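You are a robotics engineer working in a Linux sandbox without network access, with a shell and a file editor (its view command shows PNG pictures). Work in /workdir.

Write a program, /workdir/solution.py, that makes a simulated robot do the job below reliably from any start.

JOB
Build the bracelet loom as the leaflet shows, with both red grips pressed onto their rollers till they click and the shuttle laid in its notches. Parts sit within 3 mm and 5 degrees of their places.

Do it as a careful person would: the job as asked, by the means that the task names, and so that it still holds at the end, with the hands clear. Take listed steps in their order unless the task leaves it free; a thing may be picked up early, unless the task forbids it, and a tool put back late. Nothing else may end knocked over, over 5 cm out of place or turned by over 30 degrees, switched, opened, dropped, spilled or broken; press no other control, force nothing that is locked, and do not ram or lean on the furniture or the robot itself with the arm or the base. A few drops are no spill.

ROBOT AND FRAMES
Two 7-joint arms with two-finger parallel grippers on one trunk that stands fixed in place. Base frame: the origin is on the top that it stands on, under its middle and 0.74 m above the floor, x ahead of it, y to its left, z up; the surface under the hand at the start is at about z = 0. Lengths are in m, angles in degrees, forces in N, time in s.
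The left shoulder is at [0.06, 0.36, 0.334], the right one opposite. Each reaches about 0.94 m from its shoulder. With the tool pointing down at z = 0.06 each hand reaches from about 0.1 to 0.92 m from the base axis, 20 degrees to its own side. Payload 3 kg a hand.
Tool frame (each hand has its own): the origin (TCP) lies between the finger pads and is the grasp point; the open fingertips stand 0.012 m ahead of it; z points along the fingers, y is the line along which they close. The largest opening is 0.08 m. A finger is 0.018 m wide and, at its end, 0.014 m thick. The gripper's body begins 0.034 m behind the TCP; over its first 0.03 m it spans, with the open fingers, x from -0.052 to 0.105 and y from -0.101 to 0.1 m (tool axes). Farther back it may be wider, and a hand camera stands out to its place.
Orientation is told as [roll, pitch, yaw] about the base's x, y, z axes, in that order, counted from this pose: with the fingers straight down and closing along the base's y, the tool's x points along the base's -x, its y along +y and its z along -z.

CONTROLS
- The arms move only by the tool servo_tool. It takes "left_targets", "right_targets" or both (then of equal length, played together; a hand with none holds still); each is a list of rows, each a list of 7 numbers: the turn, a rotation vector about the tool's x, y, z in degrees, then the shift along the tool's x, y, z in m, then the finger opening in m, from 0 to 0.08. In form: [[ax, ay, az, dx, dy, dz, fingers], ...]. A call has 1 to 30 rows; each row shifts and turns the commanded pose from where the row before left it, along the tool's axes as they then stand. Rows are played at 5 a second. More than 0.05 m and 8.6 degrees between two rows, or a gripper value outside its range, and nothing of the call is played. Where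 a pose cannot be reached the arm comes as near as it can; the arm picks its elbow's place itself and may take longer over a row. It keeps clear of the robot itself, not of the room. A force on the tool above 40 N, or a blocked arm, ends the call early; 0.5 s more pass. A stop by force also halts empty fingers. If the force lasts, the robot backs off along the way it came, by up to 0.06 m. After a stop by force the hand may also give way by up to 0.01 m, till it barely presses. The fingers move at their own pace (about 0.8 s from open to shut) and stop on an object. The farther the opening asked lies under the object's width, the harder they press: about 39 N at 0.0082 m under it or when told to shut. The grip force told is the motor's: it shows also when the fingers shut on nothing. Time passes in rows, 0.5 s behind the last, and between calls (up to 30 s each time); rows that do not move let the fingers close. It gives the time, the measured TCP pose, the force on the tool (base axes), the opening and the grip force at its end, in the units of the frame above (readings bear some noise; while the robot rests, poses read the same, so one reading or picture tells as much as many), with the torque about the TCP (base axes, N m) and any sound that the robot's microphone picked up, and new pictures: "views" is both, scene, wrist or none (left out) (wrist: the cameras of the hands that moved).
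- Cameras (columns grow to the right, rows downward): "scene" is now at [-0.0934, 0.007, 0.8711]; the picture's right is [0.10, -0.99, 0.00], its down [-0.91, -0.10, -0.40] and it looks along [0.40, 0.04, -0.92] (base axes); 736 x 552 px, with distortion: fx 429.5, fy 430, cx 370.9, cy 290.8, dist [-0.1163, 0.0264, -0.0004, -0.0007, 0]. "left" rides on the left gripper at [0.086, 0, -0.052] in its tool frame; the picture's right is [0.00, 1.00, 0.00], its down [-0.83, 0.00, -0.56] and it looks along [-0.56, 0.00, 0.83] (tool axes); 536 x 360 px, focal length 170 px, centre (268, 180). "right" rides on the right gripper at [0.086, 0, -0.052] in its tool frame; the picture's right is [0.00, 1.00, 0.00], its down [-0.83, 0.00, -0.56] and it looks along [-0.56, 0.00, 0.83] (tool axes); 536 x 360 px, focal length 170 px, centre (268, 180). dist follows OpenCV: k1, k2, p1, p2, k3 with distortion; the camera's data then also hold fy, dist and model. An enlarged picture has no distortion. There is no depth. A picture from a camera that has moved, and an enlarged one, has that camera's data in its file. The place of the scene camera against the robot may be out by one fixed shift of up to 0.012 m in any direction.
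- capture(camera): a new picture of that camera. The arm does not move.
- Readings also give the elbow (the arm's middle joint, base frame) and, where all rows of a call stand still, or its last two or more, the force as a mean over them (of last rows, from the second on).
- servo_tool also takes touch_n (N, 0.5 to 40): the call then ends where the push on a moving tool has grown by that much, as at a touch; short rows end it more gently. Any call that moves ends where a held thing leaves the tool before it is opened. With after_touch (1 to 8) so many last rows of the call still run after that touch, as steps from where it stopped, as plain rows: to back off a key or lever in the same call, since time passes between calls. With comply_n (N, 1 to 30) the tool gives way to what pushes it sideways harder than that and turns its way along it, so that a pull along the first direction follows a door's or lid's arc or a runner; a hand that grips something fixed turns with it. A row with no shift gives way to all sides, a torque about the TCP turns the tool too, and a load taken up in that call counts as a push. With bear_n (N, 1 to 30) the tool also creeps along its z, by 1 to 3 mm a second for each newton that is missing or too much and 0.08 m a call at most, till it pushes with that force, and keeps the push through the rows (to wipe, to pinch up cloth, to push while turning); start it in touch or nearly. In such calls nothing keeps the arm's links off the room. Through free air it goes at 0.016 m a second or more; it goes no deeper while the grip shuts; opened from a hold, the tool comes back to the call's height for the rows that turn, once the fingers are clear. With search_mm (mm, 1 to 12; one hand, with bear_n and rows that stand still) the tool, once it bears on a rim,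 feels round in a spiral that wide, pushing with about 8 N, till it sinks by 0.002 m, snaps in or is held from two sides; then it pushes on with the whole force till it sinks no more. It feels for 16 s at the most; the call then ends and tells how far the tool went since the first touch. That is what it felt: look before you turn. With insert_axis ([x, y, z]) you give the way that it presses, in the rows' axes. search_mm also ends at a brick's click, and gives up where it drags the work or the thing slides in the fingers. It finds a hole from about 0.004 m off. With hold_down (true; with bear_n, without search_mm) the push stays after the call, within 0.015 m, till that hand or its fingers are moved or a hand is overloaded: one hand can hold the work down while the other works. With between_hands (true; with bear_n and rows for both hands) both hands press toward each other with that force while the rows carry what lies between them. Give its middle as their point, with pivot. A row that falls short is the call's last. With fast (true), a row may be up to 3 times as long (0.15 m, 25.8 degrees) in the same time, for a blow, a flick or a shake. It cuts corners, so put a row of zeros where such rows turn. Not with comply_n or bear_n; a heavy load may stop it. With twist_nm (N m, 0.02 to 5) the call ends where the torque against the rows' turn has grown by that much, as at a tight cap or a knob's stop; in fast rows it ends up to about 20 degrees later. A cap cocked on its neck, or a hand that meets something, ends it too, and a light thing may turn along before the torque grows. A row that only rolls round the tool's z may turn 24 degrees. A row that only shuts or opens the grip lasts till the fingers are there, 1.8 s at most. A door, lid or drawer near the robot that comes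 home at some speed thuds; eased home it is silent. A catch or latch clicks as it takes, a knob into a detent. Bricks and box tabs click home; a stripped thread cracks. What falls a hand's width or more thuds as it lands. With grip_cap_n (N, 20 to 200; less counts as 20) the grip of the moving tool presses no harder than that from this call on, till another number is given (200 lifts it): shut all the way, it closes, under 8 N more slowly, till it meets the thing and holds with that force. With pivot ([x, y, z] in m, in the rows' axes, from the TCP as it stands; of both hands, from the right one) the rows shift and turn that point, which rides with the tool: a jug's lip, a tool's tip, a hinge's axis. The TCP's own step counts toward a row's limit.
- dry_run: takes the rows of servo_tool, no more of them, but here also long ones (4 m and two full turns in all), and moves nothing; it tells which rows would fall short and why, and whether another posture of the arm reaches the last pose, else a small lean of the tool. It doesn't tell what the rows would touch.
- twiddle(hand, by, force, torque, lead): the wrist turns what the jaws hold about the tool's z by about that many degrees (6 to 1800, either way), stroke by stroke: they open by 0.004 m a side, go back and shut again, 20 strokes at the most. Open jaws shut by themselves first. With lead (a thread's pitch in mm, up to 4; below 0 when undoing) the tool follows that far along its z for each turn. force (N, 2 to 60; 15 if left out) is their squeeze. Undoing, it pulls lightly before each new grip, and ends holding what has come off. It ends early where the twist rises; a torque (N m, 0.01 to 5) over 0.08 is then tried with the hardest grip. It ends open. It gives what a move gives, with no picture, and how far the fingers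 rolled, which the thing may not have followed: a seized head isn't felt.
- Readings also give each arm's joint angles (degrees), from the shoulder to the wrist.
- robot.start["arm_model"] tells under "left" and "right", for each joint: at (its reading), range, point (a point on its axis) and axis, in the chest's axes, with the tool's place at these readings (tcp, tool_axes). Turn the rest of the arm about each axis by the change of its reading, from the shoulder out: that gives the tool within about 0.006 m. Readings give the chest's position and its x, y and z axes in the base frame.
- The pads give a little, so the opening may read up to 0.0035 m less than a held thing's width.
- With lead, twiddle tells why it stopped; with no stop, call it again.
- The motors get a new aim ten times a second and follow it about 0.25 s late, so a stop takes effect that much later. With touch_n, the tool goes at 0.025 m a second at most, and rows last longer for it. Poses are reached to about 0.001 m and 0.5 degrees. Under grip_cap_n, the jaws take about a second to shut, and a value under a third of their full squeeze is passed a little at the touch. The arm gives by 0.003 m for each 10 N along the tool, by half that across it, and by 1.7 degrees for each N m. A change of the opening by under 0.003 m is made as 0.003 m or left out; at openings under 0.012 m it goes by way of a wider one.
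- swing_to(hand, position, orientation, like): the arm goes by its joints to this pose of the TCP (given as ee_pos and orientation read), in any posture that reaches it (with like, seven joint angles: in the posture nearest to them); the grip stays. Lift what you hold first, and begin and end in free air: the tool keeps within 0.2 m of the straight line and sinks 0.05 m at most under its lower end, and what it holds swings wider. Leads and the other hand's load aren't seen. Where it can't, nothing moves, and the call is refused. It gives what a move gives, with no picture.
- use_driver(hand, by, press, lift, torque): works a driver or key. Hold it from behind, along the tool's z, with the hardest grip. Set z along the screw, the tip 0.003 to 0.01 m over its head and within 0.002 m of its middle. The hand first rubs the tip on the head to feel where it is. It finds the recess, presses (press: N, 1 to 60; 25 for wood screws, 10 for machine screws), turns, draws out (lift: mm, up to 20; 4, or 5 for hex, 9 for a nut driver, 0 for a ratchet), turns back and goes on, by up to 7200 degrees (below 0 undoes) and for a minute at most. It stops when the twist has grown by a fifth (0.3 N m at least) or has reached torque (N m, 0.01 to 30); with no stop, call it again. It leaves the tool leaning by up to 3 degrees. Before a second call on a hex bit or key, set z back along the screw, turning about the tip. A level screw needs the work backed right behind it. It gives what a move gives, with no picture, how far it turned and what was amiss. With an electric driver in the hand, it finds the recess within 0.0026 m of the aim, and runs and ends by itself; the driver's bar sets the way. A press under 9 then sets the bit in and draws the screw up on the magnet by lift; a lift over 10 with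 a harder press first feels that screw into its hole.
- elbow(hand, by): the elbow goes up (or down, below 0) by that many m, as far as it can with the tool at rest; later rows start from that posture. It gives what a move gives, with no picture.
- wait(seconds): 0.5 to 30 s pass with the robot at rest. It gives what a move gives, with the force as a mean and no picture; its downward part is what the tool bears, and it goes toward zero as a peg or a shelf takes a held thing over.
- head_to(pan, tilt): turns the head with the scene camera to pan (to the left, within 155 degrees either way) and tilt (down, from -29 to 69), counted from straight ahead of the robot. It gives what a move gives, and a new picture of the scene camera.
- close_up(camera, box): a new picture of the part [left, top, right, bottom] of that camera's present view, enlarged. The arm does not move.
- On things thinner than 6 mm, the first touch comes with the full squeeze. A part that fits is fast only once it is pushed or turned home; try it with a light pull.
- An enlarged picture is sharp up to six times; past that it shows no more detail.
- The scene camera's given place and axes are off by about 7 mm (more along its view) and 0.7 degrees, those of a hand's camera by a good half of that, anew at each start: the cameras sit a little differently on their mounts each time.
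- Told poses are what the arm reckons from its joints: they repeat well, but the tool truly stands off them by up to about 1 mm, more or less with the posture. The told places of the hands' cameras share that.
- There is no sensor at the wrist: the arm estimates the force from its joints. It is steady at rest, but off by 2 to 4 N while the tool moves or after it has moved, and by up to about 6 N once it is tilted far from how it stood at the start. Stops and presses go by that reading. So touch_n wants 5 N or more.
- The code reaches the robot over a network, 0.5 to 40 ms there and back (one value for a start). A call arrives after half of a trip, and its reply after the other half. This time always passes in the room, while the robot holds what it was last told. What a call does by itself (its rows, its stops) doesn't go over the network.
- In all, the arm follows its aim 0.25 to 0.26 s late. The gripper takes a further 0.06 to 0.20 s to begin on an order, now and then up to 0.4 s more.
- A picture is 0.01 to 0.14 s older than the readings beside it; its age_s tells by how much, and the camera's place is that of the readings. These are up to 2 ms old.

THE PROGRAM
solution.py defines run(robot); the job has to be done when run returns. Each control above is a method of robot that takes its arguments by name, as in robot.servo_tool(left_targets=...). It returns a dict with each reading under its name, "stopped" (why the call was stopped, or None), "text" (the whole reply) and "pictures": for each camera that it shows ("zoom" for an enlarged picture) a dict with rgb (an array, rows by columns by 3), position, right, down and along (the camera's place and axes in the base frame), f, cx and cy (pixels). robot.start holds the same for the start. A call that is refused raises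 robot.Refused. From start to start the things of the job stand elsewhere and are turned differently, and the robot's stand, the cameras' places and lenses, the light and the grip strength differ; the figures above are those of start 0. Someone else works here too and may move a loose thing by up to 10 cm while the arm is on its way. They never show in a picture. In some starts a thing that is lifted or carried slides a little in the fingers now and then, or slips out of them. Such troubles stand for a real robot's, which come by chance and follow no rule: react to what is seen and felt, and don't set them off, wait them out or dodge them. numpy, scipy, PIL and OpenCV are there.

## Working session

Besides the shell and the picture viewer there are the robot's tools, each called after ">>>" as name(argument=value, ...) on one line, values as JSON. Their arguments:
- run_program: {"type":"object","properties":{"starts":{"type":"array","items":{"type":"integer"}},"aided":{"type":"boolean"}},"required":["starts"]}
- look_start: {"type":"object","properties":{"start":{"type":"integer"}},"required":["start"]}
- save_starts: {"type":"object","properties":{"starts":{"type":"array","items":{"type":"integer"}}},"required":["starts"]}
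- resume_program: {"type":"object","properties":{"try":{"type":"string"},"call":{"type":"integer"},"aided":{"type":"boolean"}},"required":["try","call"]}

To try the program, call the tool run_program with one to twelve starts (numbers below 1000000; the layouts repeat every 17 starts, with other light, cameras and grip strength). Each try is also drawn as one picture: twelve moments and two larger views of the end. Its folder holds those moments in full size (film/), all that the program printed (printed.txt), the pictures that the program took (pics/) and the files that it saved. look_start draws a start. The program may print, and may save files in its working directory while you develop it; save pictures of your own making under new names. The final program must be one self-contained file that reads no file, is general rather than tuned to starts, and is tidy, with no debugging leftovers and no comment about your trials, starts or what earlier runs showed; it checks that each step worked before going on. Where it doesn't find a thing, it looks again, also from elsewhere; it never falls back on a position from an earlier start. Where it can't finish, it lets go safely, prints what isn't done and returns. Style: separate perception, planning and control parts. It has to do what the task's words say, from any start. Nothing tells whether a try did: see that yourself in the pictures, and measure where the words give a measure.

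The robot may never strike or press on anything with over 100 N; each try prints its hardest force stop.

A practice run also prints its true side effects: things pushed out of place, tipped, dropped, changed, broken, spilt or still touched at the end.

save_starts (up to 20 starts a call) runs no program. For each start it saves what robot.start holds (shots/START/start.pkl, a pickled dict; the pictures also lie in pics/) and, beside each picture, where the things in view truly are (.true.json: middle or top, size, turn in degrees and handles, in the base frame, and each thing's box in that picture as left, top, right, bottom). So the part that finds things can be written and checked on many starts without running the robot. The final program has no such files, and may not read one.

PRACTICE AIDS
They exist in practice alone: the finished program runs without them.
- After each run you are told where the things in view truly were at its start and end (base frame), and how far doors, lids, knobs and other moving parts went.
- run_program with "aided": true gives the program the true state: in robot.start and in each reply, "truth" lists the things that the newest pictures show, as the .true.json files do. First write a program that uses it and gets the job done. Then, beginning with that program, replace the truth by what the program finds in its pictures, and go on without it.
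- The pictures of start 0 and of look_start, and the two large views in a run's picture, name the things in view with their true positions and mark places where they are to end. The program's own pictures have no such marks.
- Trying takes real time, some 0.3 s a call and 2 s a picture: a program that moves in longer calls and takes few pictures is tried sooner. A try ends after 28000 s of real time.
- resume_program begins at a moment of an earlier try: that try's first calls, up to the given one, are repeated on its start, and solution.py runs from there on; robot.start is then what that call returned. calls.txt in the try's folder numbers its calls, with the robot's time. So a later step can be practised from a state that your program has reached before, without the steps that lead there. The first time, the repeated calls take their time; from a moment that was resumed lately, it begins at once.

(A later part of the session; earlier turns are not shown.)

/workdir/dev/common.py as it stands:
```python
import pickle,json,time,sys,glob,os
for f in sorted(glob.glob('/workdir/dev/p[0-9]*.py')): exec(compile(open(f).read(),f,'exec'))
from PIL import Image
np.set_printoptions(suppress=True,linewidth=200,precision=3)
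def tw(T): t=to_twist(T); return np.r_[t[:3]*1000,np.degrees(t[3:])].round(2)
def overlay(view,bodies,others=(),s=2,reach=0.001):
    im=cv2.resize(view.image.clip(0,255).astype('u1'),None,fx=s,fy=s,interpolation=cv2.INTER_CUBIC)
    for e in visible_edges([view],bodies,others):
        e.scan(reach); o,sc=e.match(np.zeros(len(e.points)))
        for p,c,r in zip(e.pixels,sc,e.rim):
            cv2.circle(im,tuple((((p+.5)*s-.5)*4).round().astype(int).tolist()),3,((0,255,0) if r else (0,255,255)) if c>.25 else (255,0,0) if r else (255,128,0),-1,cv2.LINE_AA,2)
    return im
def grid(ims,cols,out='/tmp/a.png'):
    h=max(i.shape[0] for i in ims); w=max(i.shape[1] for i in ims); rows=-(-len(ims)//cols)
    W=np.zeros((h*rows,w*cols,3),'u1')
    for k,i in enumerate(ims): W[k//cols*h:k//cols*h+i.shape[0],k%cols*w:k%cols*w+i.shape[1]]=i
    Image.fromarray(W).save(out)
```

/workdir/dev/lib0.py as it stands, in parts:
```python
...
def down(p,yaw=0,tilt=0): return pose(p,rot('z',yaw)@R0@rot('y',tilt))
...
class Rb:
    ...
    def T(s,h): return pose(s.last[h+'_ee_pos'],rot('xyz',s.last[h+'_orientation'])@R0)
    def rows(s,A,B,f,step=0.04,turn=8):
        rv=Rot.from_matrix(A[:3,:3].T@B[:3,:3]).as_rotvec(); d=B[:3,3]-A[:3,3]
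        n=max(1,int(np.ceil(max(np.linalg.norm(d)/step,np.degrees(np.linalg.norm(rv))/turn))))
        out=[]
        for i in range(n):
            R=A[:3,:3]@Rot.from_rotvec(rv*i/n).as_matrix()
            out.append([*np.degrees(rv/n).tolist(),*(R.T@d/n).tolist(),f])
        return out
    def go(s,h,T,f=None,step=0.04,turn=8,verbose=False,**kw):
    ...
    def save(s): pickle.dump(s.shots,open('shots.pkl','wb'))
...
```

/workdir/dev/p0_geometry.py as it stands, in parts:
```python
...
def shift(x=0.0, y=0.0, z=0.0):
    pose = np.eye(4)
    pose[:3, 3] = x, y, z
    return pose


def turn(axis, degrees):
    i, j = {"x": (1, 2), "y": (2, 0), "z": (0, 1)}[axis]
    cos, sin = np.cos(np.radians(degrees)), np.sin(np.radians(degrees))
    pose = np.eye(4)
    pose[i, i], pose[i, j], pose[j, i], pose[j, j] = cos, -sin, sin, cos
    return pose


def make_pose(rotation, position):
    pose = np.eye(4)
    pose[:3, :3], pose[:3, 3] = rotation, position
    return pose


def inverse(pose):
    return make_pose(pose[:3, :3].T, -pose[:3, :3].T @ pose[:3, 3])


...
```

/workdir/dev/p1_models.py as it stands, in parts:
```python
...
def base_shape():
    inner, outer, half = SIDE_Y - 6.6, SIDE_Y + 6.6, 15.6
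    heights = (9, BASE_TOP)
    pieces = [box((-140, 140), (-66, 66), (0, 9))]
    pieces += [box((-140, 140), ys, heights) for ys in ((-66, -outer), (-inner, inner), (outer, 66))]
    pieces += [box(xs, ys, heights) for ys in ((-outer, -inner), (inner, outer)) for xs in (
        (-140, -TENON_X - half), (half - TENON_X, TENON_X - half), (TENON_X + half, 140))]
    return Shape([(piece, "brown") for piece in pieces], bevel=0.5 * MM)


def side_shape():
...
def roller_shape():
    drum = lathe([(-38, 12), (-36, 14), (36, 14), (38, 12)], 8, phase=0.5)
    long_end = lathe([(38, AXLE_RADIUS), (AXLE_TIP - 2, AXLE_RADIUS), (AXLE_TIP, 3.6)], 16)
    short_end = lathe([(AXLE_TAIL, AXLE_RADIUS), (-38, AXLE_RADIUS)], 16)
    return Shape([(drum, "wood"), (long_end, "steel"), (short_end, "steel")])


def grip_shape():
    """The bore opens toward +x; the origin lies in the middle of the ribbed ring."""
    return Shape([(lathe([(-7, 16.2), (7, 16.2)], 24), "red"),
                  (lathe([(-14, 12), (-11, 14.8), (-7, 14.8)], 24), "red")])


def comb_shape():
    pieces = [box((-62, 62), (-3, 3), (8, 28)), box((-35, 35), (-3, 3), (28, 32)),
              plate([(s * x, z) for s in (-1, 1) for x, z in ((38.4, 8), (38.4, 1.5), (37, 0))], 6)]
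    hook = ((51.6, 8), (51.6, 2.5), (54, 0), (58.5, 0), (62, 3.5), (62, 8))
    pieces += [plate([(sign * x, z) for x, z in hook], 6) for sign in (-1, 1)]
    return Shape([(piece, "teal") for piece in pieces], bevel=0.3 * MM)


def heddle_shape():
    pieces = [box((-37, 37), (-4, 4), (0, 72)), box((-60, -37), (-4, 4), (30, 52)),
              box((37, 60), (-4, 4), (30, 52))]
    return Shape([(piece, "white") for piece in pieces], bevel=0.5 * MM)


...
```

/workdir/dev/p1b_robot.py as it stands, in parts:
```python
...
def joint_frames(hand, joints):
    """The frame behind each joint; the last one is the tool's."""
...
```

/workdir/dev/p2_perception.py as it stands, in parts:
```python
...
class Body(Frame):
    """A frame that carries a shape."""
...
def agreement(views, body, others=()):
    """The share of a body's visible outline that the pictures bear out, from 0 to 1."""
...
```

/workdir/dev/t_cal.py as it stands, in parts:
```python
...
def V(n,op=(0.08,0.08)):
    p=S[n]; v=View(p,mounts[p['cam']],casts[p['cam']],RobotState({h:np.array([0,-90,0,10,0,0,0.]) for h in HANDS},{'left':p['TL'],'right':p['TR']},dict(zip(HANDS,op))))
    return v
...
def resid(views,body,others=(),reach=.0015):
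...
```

View /tmp/a.png

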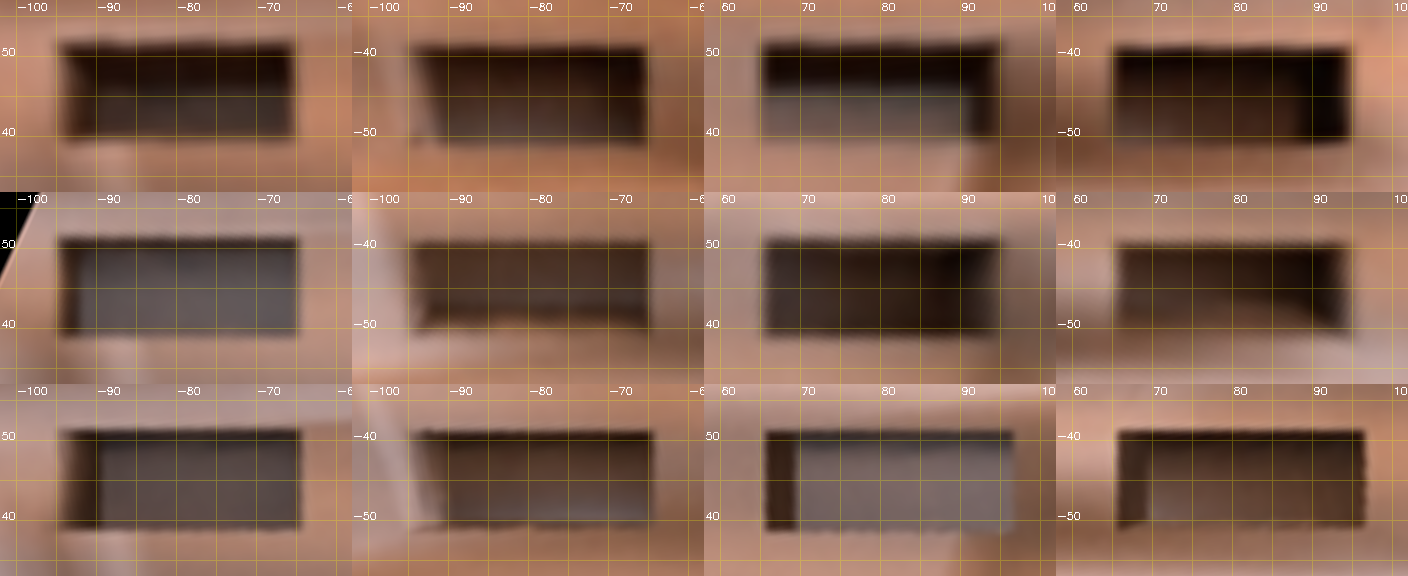

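```bash
cd /workdir && sed -i 's/SIDE_Y - 6.6, SIDE_Y + 6.6, 15.6/SIDE_Y - 6.1, SIDE_Y + 6.1, 15.1/' dev/p1_models.py && cat > dev/t_cal3.py <<'E'
__name__='x'
import io,contextlib
with contextlib.redirect_stdout(io.StringIO()): exec(open('dev/t_cal.py').read())
ims=[]
INH=(6,.5,6,.5,4,.5)
for name,shape,hand,local,gap,own,oth,sym in [
 ('side',side_shape(),'left',turn('y',180)@shift(z=-.034),.012,'sideheld1',['sideviewz','sideviewz1','sideviewz2'],(0,1)),
 ('comb',comb_shape(),'right',turn('y',180)@shift(z=-.033),.006,'comb_held',['comb_view'],(1,1)),
 ('heddle',heddle_shape(),'right',turn('y',180)@shift(z=-.061),.008,'heddle_held',['heddle_view'],(1,1)),
 ('roller',roller_shape(),'right',shift(x=-.007),.026,'roller_held',['roller_view'],(0,1)),
 ('grip',grip_shape(),'right',shift(z=.006)@turn('y',-90),.0326,'grip_held',['grip_view1'],(0,1))]:
    b=Body(shape,local,hand); op=(gap,.08) if hand=='left' else (.08,gap)
    vs=[V(n,op) for n in [own]+oth]
    for v in vs[1:]: v.play=vs[1].play
    fit(vs[:1],[b],{b:INH}); a=b.local.copy()
    print(name,'own ',tw(inverse(local)@b.local),agreement(vs[:1],b))
    fit(vs,[b],{b:INH,vs[1].play:(1,1,1,.1,.1,.1)})
    print(name,'both',tw(inverse(local)@b.local),tw(vs[1].play.local),[round(agreement([v],b),2) for v in vs])
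    if name in('side','comb','heddle'): resid(vs[1:],b)
    ims+=[overlay(v,[b],s=1.5) for v in vs[:2]]
grid(ims[:8],2); grid(ims[8:],2,'/tmp/b.png')
E
python3 dev/t_cal3.py
```

```text
side own  [-3.28 -0.32 -1.32  0.22  3.79 -0.43] 0.754315737277101
side both [ 0.49 -0.38  0.92  0.07  0.1  -0.16] [-0.17  0.48  0.55 -0.02 -0.02  0.  ] [np.float64(0.78), np.float64(0.94), np.float64(0.95), np.float64(0.97)]Traceback (most recent call last):
  File "/workdir/dev/t_cal3.py", line 19, in <module>
    if name in('side','comb','heddle'): resid(vs[1:],b)
                                        ~~~~~^^^^^^^^^^
  File "<string>", line 29, in resid
  File "<string>", line 29, in <genexpr>
AttributeError: 'Body' object has no attribute 'sym'
```

View /tmp/a.png

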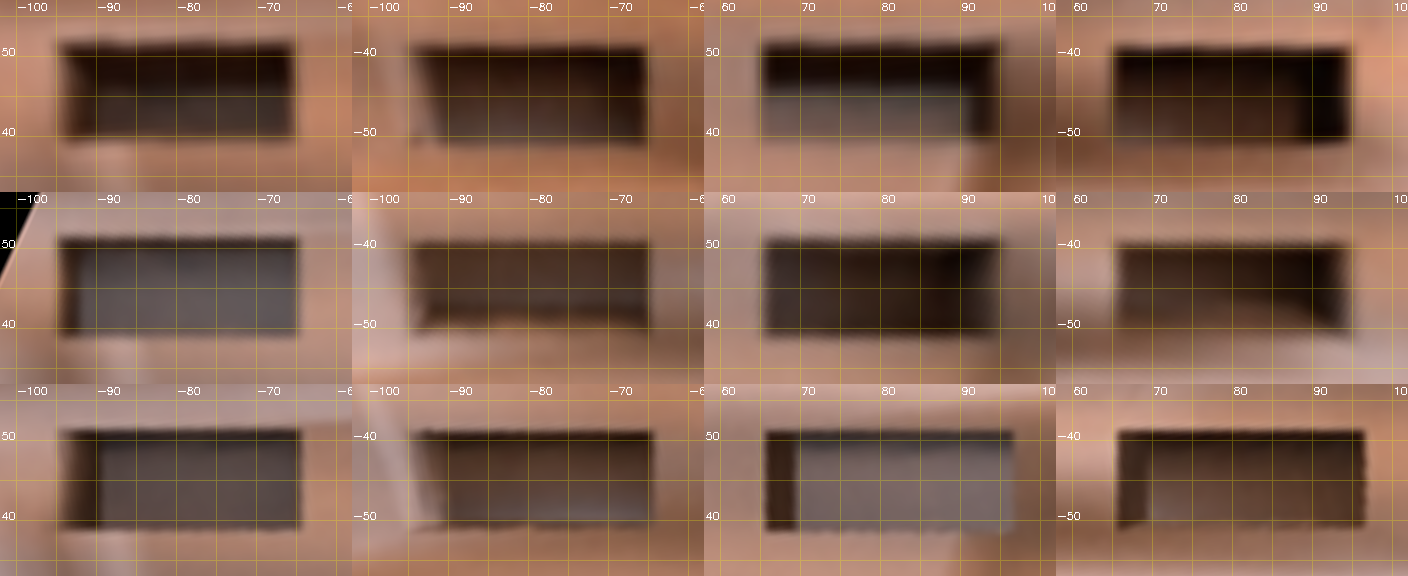

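```bash
cd /workdir && sed -i 's/b=Body(shape,local,hand);/b=Body(shape,local,hand); b.sym=sym;/' dev/t_cal3.py && python3 dev/t_cal3.py
```

```text
side own  [-3.28 -0.32 -1.32  0.22  3.79 -0.43] 0.754315737277101
side both [ 0.49 -0.38  0.92  0.07  0.1  -0.16] [-0.17  0.48  0.55 -0.02 -0.02  0.  ] [np.float64(0.78), np.float64(0.94), np.float64(0.95), np.float64(0.97)]
(*,6,-12)zR=-11.97±0.1(72); (*,6,0)zR=0.04±0.1(231); (*,6,30)zR=29.94±0.1(6); (*,6,38)zR=37.92±0.1(17); (*,6,44)zR=44.05±0.2(10); (*,6,49)zR=49.03±0.1(34); (*,6,56)zR=55.92±0.2(154); (-13,6,*)xR=-13.36±0.0(30); (-23,6,*)xR=-22.42±0.3(22); (-61,6,*)xR=-61.49±0.1(14); (-65,6,*)xc=-65.51±0.1(12); (-65,6,*)xR=-65.23±0.0(8); (-66,*,-12)zR=-11.88±0.1(16); (-69,6,*)xc=-68.56±0.0(14); (-69,6,*)xR=-68.66±0.1(12); (-70,*,56)zR=56.08±0.1(16); (-95,6,*)xR=-94.97±0.0(10); (111,6,*)xc=110.38±0.1(32); (111,6,*)xR=110.75±0.1(32); (112,*,56)zR=56.05±0.7(16); (38,6,*)xR=37.66±0.1(5); (61,6,*)xR=61.64±0.1(14); (65,6,*)xc=65.16±0.1(12); (65,6,*)xR=65.26±0.1(8); (66,*,-12)zR=-11.99±0.1(16); (69,6,*)xc=68.37±0.1(14); (69,6,*)xR=68.62±0.0(14); (70,*,56)zR=55.43±0.5(16); (95,6,*)xR=95.15±0.0(12); (99,6,*)xR=99.49±0.1(32)
comb own  [ 2.17 -1.84 -7.36 -0.43  0.45 -0.72] 0.8383247219786352
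comb both [ 1.46 -1.76 -3.12 -1.27  0.56 -0.88] [-0.33 -0.84  1.26  0.03 -0.02  0.  ] [np.float64(0.79), np.float64(0.85)]
(*,3,0)zR=0.09±0.2(55); (*,3,28)zR=27.94±0.3(35); (*,3,32)zR=31.78±0.1(13); (*,3,8)zR=8.06±0.1(18); (35,3,*)xR=35.13±0.2(6); (38,3,*)xR=38.70±0.1(8); (52,*,2)xR=53.12±0.4(4); (52,3,*)xR=52.25±0.2(6); (54,*,0)zR=-0.23±0.1(4); (62,*,28)zR=27.79±0.4(8); (62,3,*)xR=62.15±0.2(32)
heddle own  [-0.35 -0.63  0.1  -0.05  0.19 -0.36] 0.9742489270386266
heddle both [ 0.32 -0.68 -0.08 -0.02 -0.49 -0.33] [-0.8   0.29  0.63 -0.01 -0.04 -0.01] [np.float64(0.98), np.float64(0.89)]
(*,4,0)zR=0.05±0.1(49); (*,4,30)zR=29.94±0.1(29); (*,4,52)zR=51.87±0.5(27); (*,4,72)zR=71.82±0.2(35); (37,4,*)xR=37.05±0.3(65); (60,*,52)zR=51.60±0.3(10); (60,4,*)xR=59.99±0.1(30)
roller own  [ 0.86 -0.44  0.18 -0.06  0.02  0.09] 0.8271688369506183
roller both [ 0.67 -0.49  0.3  -0.09 -0.36  0.11] [-0.74  0.57  0.71 -0.02 -0.03 -0.02] [np.float64(0.83), np.float64(0.91)]
grip own  [-2.45 -0.18 -3.01  0.   -0.2  -0.02] 0.6169378371465774
grip both [-0.48 -0.33 -1.24  0.01  0.99 -0.03] [-0.64  0.69  0.07 -0.03 -0.02 -0.  ] [np.float64(0.62), np.float64(0.78)]
```

View /tmp/a.png

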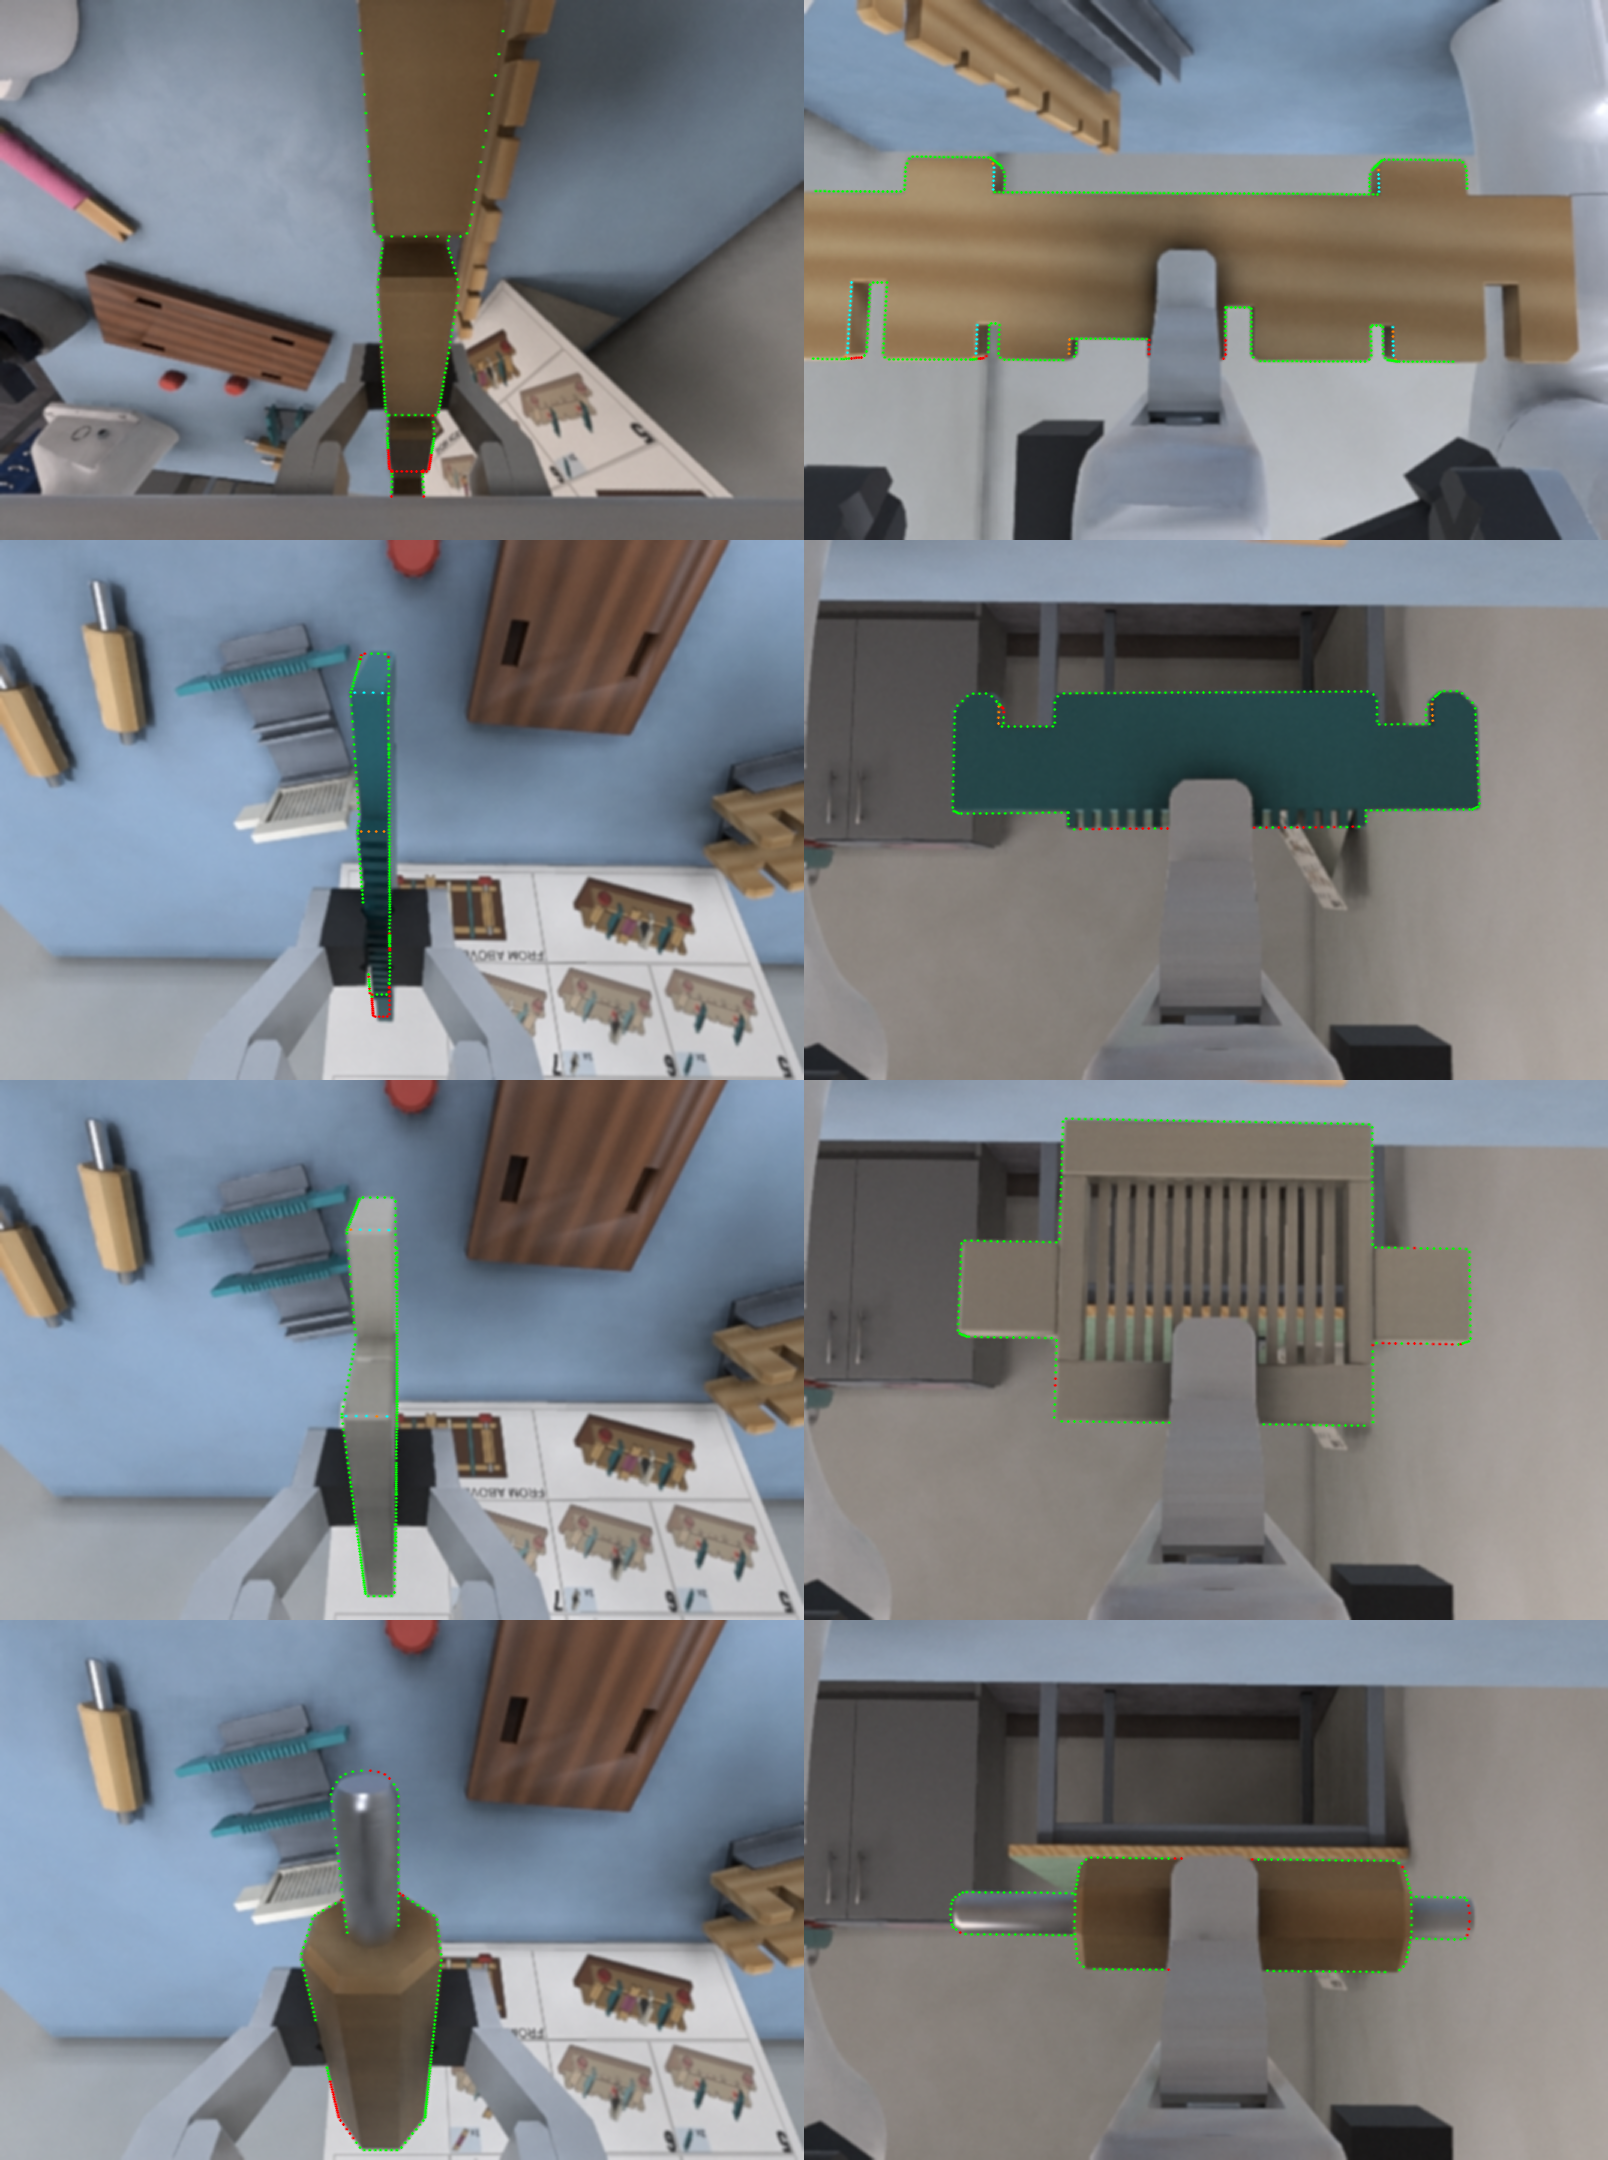

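```bash
cd /workdir && python3 -c "
from PIL import Image; import numpy as np
np.set_printoptions(linewidth=250)
a=np.array(Image.open('runs/004_start0/comb_held.png')); print(a[140:146,228:272].mean(0).round().astype(int).T)
def c(f,b,s): return Image.open(f).crop(b).resize(((b[2]-b[0])*s,(b[3]-b[1])*s),Image.NEAREST)
W=Image.new('RGB',(1500,480))
W.paste(c('runs/004_start0/comb_held.png',(215,60,290,180),4),(0,0))
W.paste(c('runs/004_start0/grip_held.png',(195,200,315,320),4),(300,0))
W.paste(Image.open('/tmp/b.png').crop((280,260,500,500)),(780,0))
W.paste(Image.open('/tmp/b.png').crop((1000,50,1450,400)),(1020,0))
W.save('/tmp/a.png')"
```

```text
[[106 107  94  72  70  80  83  80  72  52  43  41  41  41  41  42  41  42  41  41  40  40  40  40  41  42  41  41  42  42  48  69  76  77  75  80 100 108 108 106 106 105 104 105]
 [114 115 102  82  81  95  99 101 102  94  91  92  92  92  93  93  93  94  93  93  92  92  92  92  93  94  94  93  92  88  86 100 103 103 101 103 122 128 127 126 125 124 124 124]
 [128 128 114  95  97 112 118 120 119 107 103 104 104 104 104 105 105 106 105 105 104 104 104 104 105 105 105 105 104  99  97 111 114 116 114 119 141 149 149 148 147 146 146 146]]
```

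View /tmp/a.png

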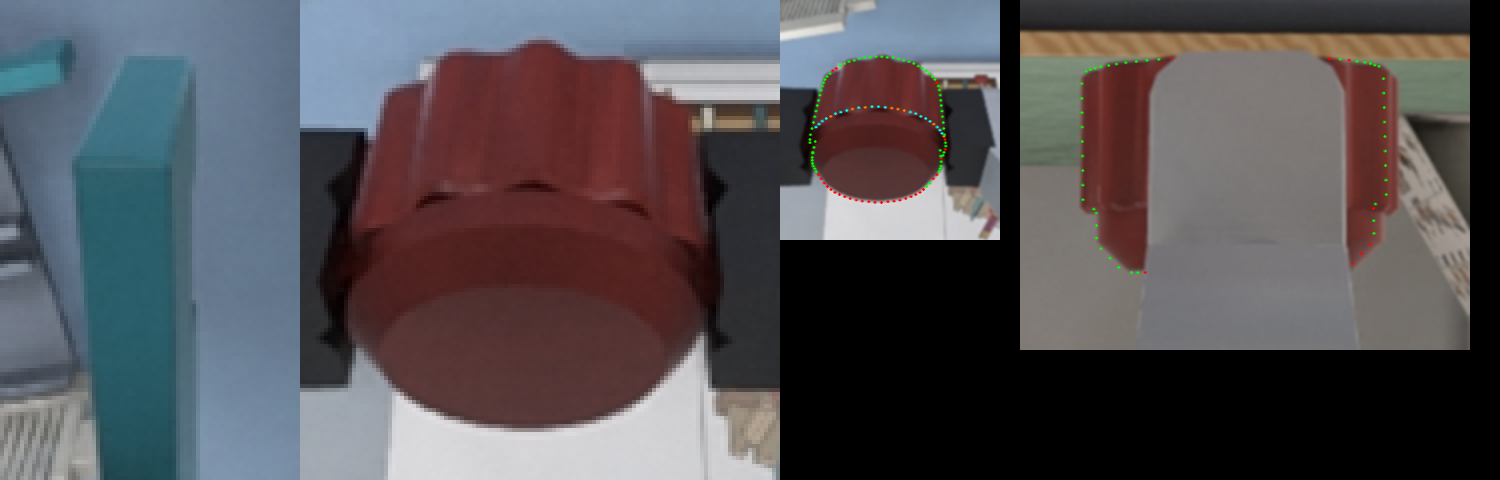

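```bash
cd /workdir && cat > dev/e3.py <<'E'
def run(robot):
    b=Rb(robot); t0=time.time()
    def pr(tag,h='left'): print(tag,b.last['time_s'],b.last[h+'_ee_pos'],b.last[h+'_orientation'],b.last[h+'_force'])
    b.go('left',down([0.35,0.05,0.15],-90)); pr('go')
    for i in range(3): b.last=robot.wait(seconds=0.5); pr('wait')
    for i in range(2): b.last=robot.servo_tool(left_targets=[[0,0,0,0,0,0,0.08]]); pr('zero')
    for d in (1,1,1,1,-1,-1,-1,-1,-1): b.last=robot.servo_tool(left_targets=[[0,0,0.1*d,0,0.0002*d,0,0.08]]); pr(f'step{d}')
    b.go('left',down([0.35,0.05,0.13],-90),step=0.005); pr('go')
    b.go('left',down([0.35,0.05,0.12],-90),step=0.002,touch_n=6); pr('go')
    b.go('left',down([0.35,0.05,0.11],-90),step=0.002,touch_n=6); pr('go')
    b.go('left',down([0.35,0.05,0.15],-90),0.026); pr('go')
    for lt in (0,-30):
      b.go('left',down([0.35,0.05,0.15],-90,lt))
      for yaw,tilt in ((90,0),(90,-45),(90,-60)):
        b.go('right',down([0.35,-0.15,0.15],yaw,tilt),0.033)
        A=b.T('right'); B=down([0.35,0.05,0.15],yaw,tilt)
        print('DRY',lt,yaw,tilt,robot.dry_run(right_targets=b.rows(A,B,0.033,1,180))['text'][:130])
        print('DRY',robot.dry_run(right_targets=b.rows(A,B,0.033,0.0101,180))['text'][:200])
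    print(time.time()-t0)
E
cat dev/lib0.py dev/e3.py > solution.py
```

```text
(no output)
```

>>> run_program(starts=[0], aided=true)

```text
start 0: the program ran to its end; ended at 32 s after 39 calls; force stops 0; side effects: none; picture: runs/005_start0/film.png
truly, at the start (base frame, m): loom base middle [0.225, 0.032, 0.011], turned 176.0 degrees; loom side middle [0.391, 0.31, 0.04], turned -69.0 degrees; warp roller middle [0.326, -0.308, 0.013], turned -105.0 degrees; warp comb middle [0.323, -0.193, 0.022], turned -78.0 degrees; loom side middle [0.451, 0.333, 0.04], turned -69.0 degrees; warp roller middle [0.369, -0.399, 0.013], turned -98.0 degrees; warp comb middle [0.372, -0.183, 0.022], turned -78.0 degrees; heddle middle [0.426, -0.171, 0.042], turned -78.0 degrees; shuttle middle [0.075, 0.21, 0.009], turned -38.0 degrees; roller grip middle [0.247, -0.089, 0.011], turned -89.0 degrees; roller grip middle [0.149, -0.113, 0.011], turned 160.0 degrees; leaflet middle [0.634, 0.05, 0.133], turned -90.0 degrees; parts rest middle [0.421, 0.321, 0.014], turned -69.0 degrees; parts rest middle [0.374, -0.182, 0.009], turned -78.0 degrees
truly, at the end (base frame, m): loom base middle [0.225, 0.032, 0.011], turned 176.0 degrees; loom side middle [0.391, 0.31, 0.04], turned -69.0 degrees; warp roller middle [0.326, -0.308, 0.013], turned -105.0 degrees; warp comb middle [0.323, -0.193, 0.022], turned -78.0 degrees; loom side middle [0.451, 0.333, 0.04], turned -69.0 degrees; warp roller middle [0.369, -0.399, 0.013], turned -98.0 degrees; warp comb middle [0.372, -0.183, 0.022], turned -78.0 degrees; heddle middle [0.426, -0.171, 0.042], turned -78.0 degrees; shuttle middle [0.075, 0.21, 0.009], turned -38.0 degrees; roller grip middle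 [0.247, -0.089, 0.011], turned -89.0 degrees; roller grip middle [0.149, -0.113, 0.011], turned 160.0 degrees; parts rest middle [0.374, -0.182, 0.009], turned -78.0 degrees; leaflet middle [0.634, 0.05, 0.133], turned -90.0 degrees; parts rest middle [0.421, 0.321, 0.014], turned -69.0 degrees
498, 0.0506, 0.1096] [0.0, -0.1, -90.3] [-0.4, -0.4, 2.3]
left t 19.4 at [0.3494, 0.05, 0.1501] err [ 0.  -0.6 -0.1] [-0.4  0.3 -0.3] F [0.6, 0.0, -0.9] q [26.6, -1.3, 20.5, 151.9, -0.1, 29.2, -42.4] gap 0.0259
go 19.4 [0.3494, 0.05, 0.1501] [0.4, 0.3, -89.7] [0.6, 0.0, -0.9]
left t 20.1 at [0.3503, 0.0501, 0.15] err [0.1 0.3 0. ] [ 0.  -0.3  0.2] F [0.1, 0.0, -0.5] q [26.6, -1.2, 20.4, 151.9, 1.3, 29.1, -44.4] gap 0.0259
right t 23.0 at [0.3497, -0.1502, 0.1499] err [0.2 0.3 0.1] [-0.2 -0.1  0.1] F [1.4, -1.2, -0.2] q [31.2, -11.1, 5.1, 163.7, 2.6, 27.6, -56.0] gap 0.0326
DRY 0 90 0 right hand would fall short: row 1 (row 1: the arm would meet the other arm; short by 0.091 m and 0.0 degrees; no clear posture re
DRY right hand would fall short: row 12, 13, 14, 15, 16, 17, 18, 19, 20 (row 12: the arm would meet the other arm; short by 0.01 m and 0.0 degrees; no clear posture reaches the last pose from here)
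right t 24.7 at [0.3497, -0.1495, 0.1501] err [-0.4  0.3  0.3] [ 0.25  0.1  -0.35] F [1.3, -0.4, 3.1] q [56.3, -11.8, -30.7, 165.2, 85.8, 33.9, -143.4] gap 0.0326
DRY 0 90 -45 every row is in reach
DRY every row is in reach
right t 25.6 at [0.3503, -0.1506, 0.1497] err [ 0.6 -0.3 -0.4] [-0.17  0.   -0.1 ] F [1.6, 2.3, 2.1] q [52.9, -5.8, -37.9, 164.5, 91.6, 53.6, -156.9] gap 0.0326
DRY 0 90 -60 every row is in reach
DRY every row is in reach
left t 27.0 at [0.3496, 0.0501, 0.1497] err [ 0.2 -0.4  0.2] [ 0.05 -0.   -0.26] F [-0.1, 0.4, -0.1] q [32.5, -2.1, 16.2, 154.9, 80.0, 20.2, -116.1] gap 0.0259
right t 29.1 at [0.3501, -0.1506, 0.1506] err [ 0.6 -0.1 -0.6] [-0.3 -0.   0.4] F [0.3, -0.6, -0.5] q [31.7, -11.2, 4.5, 163.5, 2.2, 27.9, -55.4] gap 0.0326
DRY -30 90 0 right hand would fall short: row 1 (row 1: the arm would meet the other arm; short by 0.083 m and 0.0 degrees; no clear posture re
DRY right hand would fall short: row 13, 14, 15, 16, 17, 18, 19, 20 (row 13: the arm would meet the other arm; short by 0.01 m and 0.0 degrees; no clear posture reaches the last pose from here; it does wi
right t 30.8 at [0.3505, -0.1488, 0.15] err [-0.8 -0.5  0.8] [ 0.02  0.2  -0.28] F [-0.9, -0.7, 0.7] q [60.2, -12.1, -34.6, 165.0, 85.1, 33.0, -143.0] gap 0.0326
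DRY -30 90 -45 every row is in reach
DRY every row is in reach
right t 31.7 at [0.3497, -0.1503, 0.1502] err [-0.   0.3 -0.4] [-0.03  0.2  -0.25] F [2.7, 1.8, 0.6] q [57.2, -6.7, -41.9, 164.8, 91.4, 52.4, -156.9] gap 0.0326
DRY -30 90 -60 every row is in reach
DRY every row is in reach
31.744377613067627
```

```bash
cd /workdir && head -24 runs/005_start0/printed.txt | grep -v "^left"
```

```text
go 3.0 [0.3499, 0.0497, 0.1498] [0.2, -0.1, -90.0] [0.7, 1.9, 0.1]
wait 4.0 [0.3501, 0.0499, 0.1499] [0.1, -0.2, -89.9] [1.0, 1.6, 0.0]
wait 5.0 [0.3501, 0.0499, 0.1499] [0.1, -0.2, -89.9] [0.8, 1.5, -0.1]
wait 6.0 [0.3501, 0.0499, 0.1499] [0.1, -0.2, -89.9] [0.9, 1.5, -0.1]
zero 6.8 [0.3501, 0.0499, 0.1499] [0.1, -0.2, -89.9] [0.9, 1.6, 0.1]
zero 7.5 [0.3501, 0.0499, 0.1499] [0.1, -0.2, -89.9] [0.9, 1.5, -0.2]
step1 8.2 [0.3501, 0.0499, 0.1499] [0.1, -0.2, -89.9] [0.9, 1.6, -0.1]
step1 8.9 [0.3501, 0.0499, 0.1499] [0.1, -0.2, -89.9] [1.0, 1.5, -0.1]
step1 9.6 [0.3507, 0.0501, 0.1499] [0.1, -0.2, -90.4] [0.2, 1.6, 0.1]
step1 10.3 [0.3505, 0.05, 0.1499] [0.1, -0.2, -90.4] [0.2, 1.4, 0.2]
step-1 11.0 [0.3505, 0.05, 0.1499] [0.1, -0.2, -90.4] [0.3, 1.5, 0.2]
step-1 11.7 [0.3505, 0.05, 0.1499] [0.1, -0.2, -90.4] [0.4, 1.5, 0.1]
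step-1 12.4 [0.3505, 0.05, 0.1499] [0.1, -0.2, -90.4] [0.3, 1.5, 0.1]
step-1 13.1 [0.3506, 0.05, 0.1499] [0.1, -0.2, -89.9] [0.4, 1.7, 0.2]
step-1 13.8 [0.3495, 0.05, 0.1497] [0.1, -0.2, -89.9] [0.6, 1.1, -0.2]
go 15.1 [0.3506, 0.0497, 0.1307] [0.0, 0.4, -89.9] [0.3, -0.1, 1.4]
go 16.8 [0.3498, 0.0497, 0.12] [-0.4, -0.2, -89.9] [-0.2, 0.1, 1.3]
go 18.5 [0.3498, 0.0506, 0.1096] [0.0, -0.1, -90.3] [-0.4, -0.4, 2.3]
go 19.4 [0.3494, 0.05, 0.1501] [0.4, 0.3, -89.7] [0.6, 0.0, -0.9]
```

```bash
cd /workdir && cat > /tmp/t.py <<'E'
exec(open('dev/common.py').read())
for run in ('003_start0','004_start0'):
  for p in pickle.load(open(f'runs/{run}/shots.pkl','rb'))[:18]:
    if p['cam']=='scene' or run[2]=='4' and p['cam']=='left': continue
    C=make_pose(Rotation.from_matrix(np.array([p['right'],p['down'],p['along']]).T).as_matrix(),p['position'])
    print(p['name'],p['cam'],tw(inverse(p['TL' if p['cam']=='left' else 'TR'])@C@inverse(HAND_CAMERA)),p['f'],p['cx'],p['cy'],p['age_s'])
for s in range(5):
    st=pickle.load(open(f'shots/{s}/start.pkl','rb'))
    for h in HANDS:
        p=st['pictures'][h]; C=make_pose(Rotation.from_matrix(np.array([p['right'],p['down'],p['along']]).T).as_matrix(),p['position'])
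        T=make_pose(Rotation.from_euler('xyz',st[h+'_orientation'],degrees=True).as_matrix(),st[h+'_ee_pos'])@FINGERS_DOWN
        print(s,h,tw(inverse(T)@C@inverse(HAND_CAMERA)),tw(inverse(T)@joint_frames(h,np.array(st['arm_model'][h]['at']))[-1]),st['arm_model'][h]['point'][0],st['chest position'])
E
python3 /tmp/t.py
```

```text
L0 left [ 0.09 -0.51  0.45 -0.04  0.1  -0.1 ] 169.6 268.0 180.0 0.047
Lz0 left [-0.24 -0.76  0.33 -0.19 -0.09  0.02] 267.4 268.0 180.0 0.043
L1 left [ 0.8  -0.44  0.42 -0.08  0.02 -0.05] 169.6 268.0 180.0 0.042
Lz1 left [ 0.74 -0.29  0.69 -0.12  0.08  0.06] 267.4 268.0 180.0 0.038
L2 left [ 0.07  0.04  0.08  0.02  0.18 -0.05] 169.6 268.0 180.0 0.028
Lz2 left [-0.12 -0.05  0.21  0.05  0.17 -0.13] 267.4 268.0 180.0 0.024
L3 left [ 0.44 -0.2   0.69 -0.02  0.07 -0.07] 169.6 268.0 180.0 0.034
Lz3 left [ 0.34  0.07  0.64 -0.01  0.06 -0.19] 267.4 268.0 180.0 0.031
L4 left [ 0.59  0.29  0.68  0.11  0.09 -0.02] 169.6 268.0 180.0 0.034
Lz4 left [0.59 0.32 0.56 0.09 0.09 0.02] 267.4 268.0 180.0 0.02
R0 right [ 0.75 -0.22  0.24  0.04  0.08 -0.07] 169.6 268.0 180.0 0.021
Rz0 right [ 0.7  -0.13  0.15  0.03  0.02  0.01] 267.4 268.0 180.0 0.018
R1 right [ 0.34 -0.39  0.01  0.03  0.03 -0.07] 169.6 268.0 180.0 0.016
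Rz1 right [ 0.35 -0.4  -0.05  0.07  0.06 -0.18] 267.4 268.0 180.0 0.036
R2 right [ 0.71  0.28  0.37  0.05  0.15 -0.06] 169.6 268.0 180.0 0.026
Rz2 right [0.63 0.08 0.1  0.04 0.13 0.06] 267.4 268.0 180.0 0.023
comb_above right [ 0.59 -0.1   0.12  0.05  0.01 -0.05] 290.8 268.0 188.6 0.025
comb_held right [ 0.25 -0.17 -0.05  0.    0.07 -0.08] 226.2 268.0 160.0 0.021
heddle_above right [ 0.91  0.24 -0.06  0.02  0.03 -0.05] 290.8 268.0 188.6 0.019
heddle_held right [ 0.31 -0.38  0.08 -0.01 -0.01 -0.04] 226.2 268.0 160.0 0.031
roller_above right [ 0.11 -0.32 -0.19  0.01  0.   -0.09] 290.8 268.0 188.6 0.017
roller_held right [ 0.13 -0.23 -0.11 -0.01  0.03 -0.12] 226.2 268.0 160.0 0.039
grip_above right [ 0.55 -0.49 -0.15 -0.06  0.06 -0.06] 290.8 268.0 188.6 0.042
grip_held right [ 0.43 -0.19  0.11 -0.    0.04 -0.07] 226.2 268.0 160.0 0.031
0 left [ 1.   -0.11  0.3  -0.01  0.1  -0.06] [-0.15 -0.08 -0.08  0.02  0.05  0.02] [0.06, 0.36, 0.0] [-0.0, -0.0001, 0.3341]
0 right [ 0.23 -0.48  0.08 -0.03  0.02 -0.06] [0.02 0.05 0.05 0.01 0.   0.02] [0.06, -0.36, 0.0] [-0.0, -0.0001, 0.3341]
1 left [-0.38  0.21  0.6  -0.02  0.14  0.07] [-0.07  0.14  0.01  0.    0.    0.01] [0.06, 0.36, 0.0] [-0.0001, -0.0001, 0.3339]
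1 right [ 0.33  0.88  0.12 -0.05  0.15  0.02] [-0.12  0.06 -0.07 -0.02  0.   -0.04] [0.06, -0.36, 0.0] [-0.0001, -0.0001, 0.3339]
2 left [ 0.25  0.78  0.54  0.05  0.06 -0.02] [-0.01  0.    0.02  0.05  0.01  0.01] [0.06, 0.36, 0.0] [0.0, 0.0001, 0.3339]
2 right [ 1.01  0.25  0.31  0.    0.01 -0.03] [-0.16 -0.03  0.06 -0.   -0.04  0.01] [0.06, -0.36, 0.0] [0.0, 0.0001, 0.3339]
3 left [-0.1   0.48  0.9   0.03  0.1  -0.  ] [-0.27 -0.17  0.07  0.02  0.   -0.02] [0.06, 0.36, 0.0] [0.0, -0.0, 0.3339]
3 right [ 1.12  0.15  0.3  -0.03  0.13  0.05] [-0.01 -0.09 -0.02 -0.04  0.03  0.03] [0.06, -0.36, 0.0] [0.0, -0.0, 0.3339]
4 left [0.96 0.32 0.75 0.04 0.27 0.06] [ 0.13 -0.23 -0.04  0.04  0.05  0.06] [0.06, 0.36, 0.0] [-0.0001, 0.0, 0.334]
4 right [ 1.09 -0.14  0.32  0.02  0.21  0.01] [ 0.19 -0.29  0.    0.01 -0.02  0.03] [0.06, -0.36, 0.0] [-0.0001, 0.0, 0.334]
```

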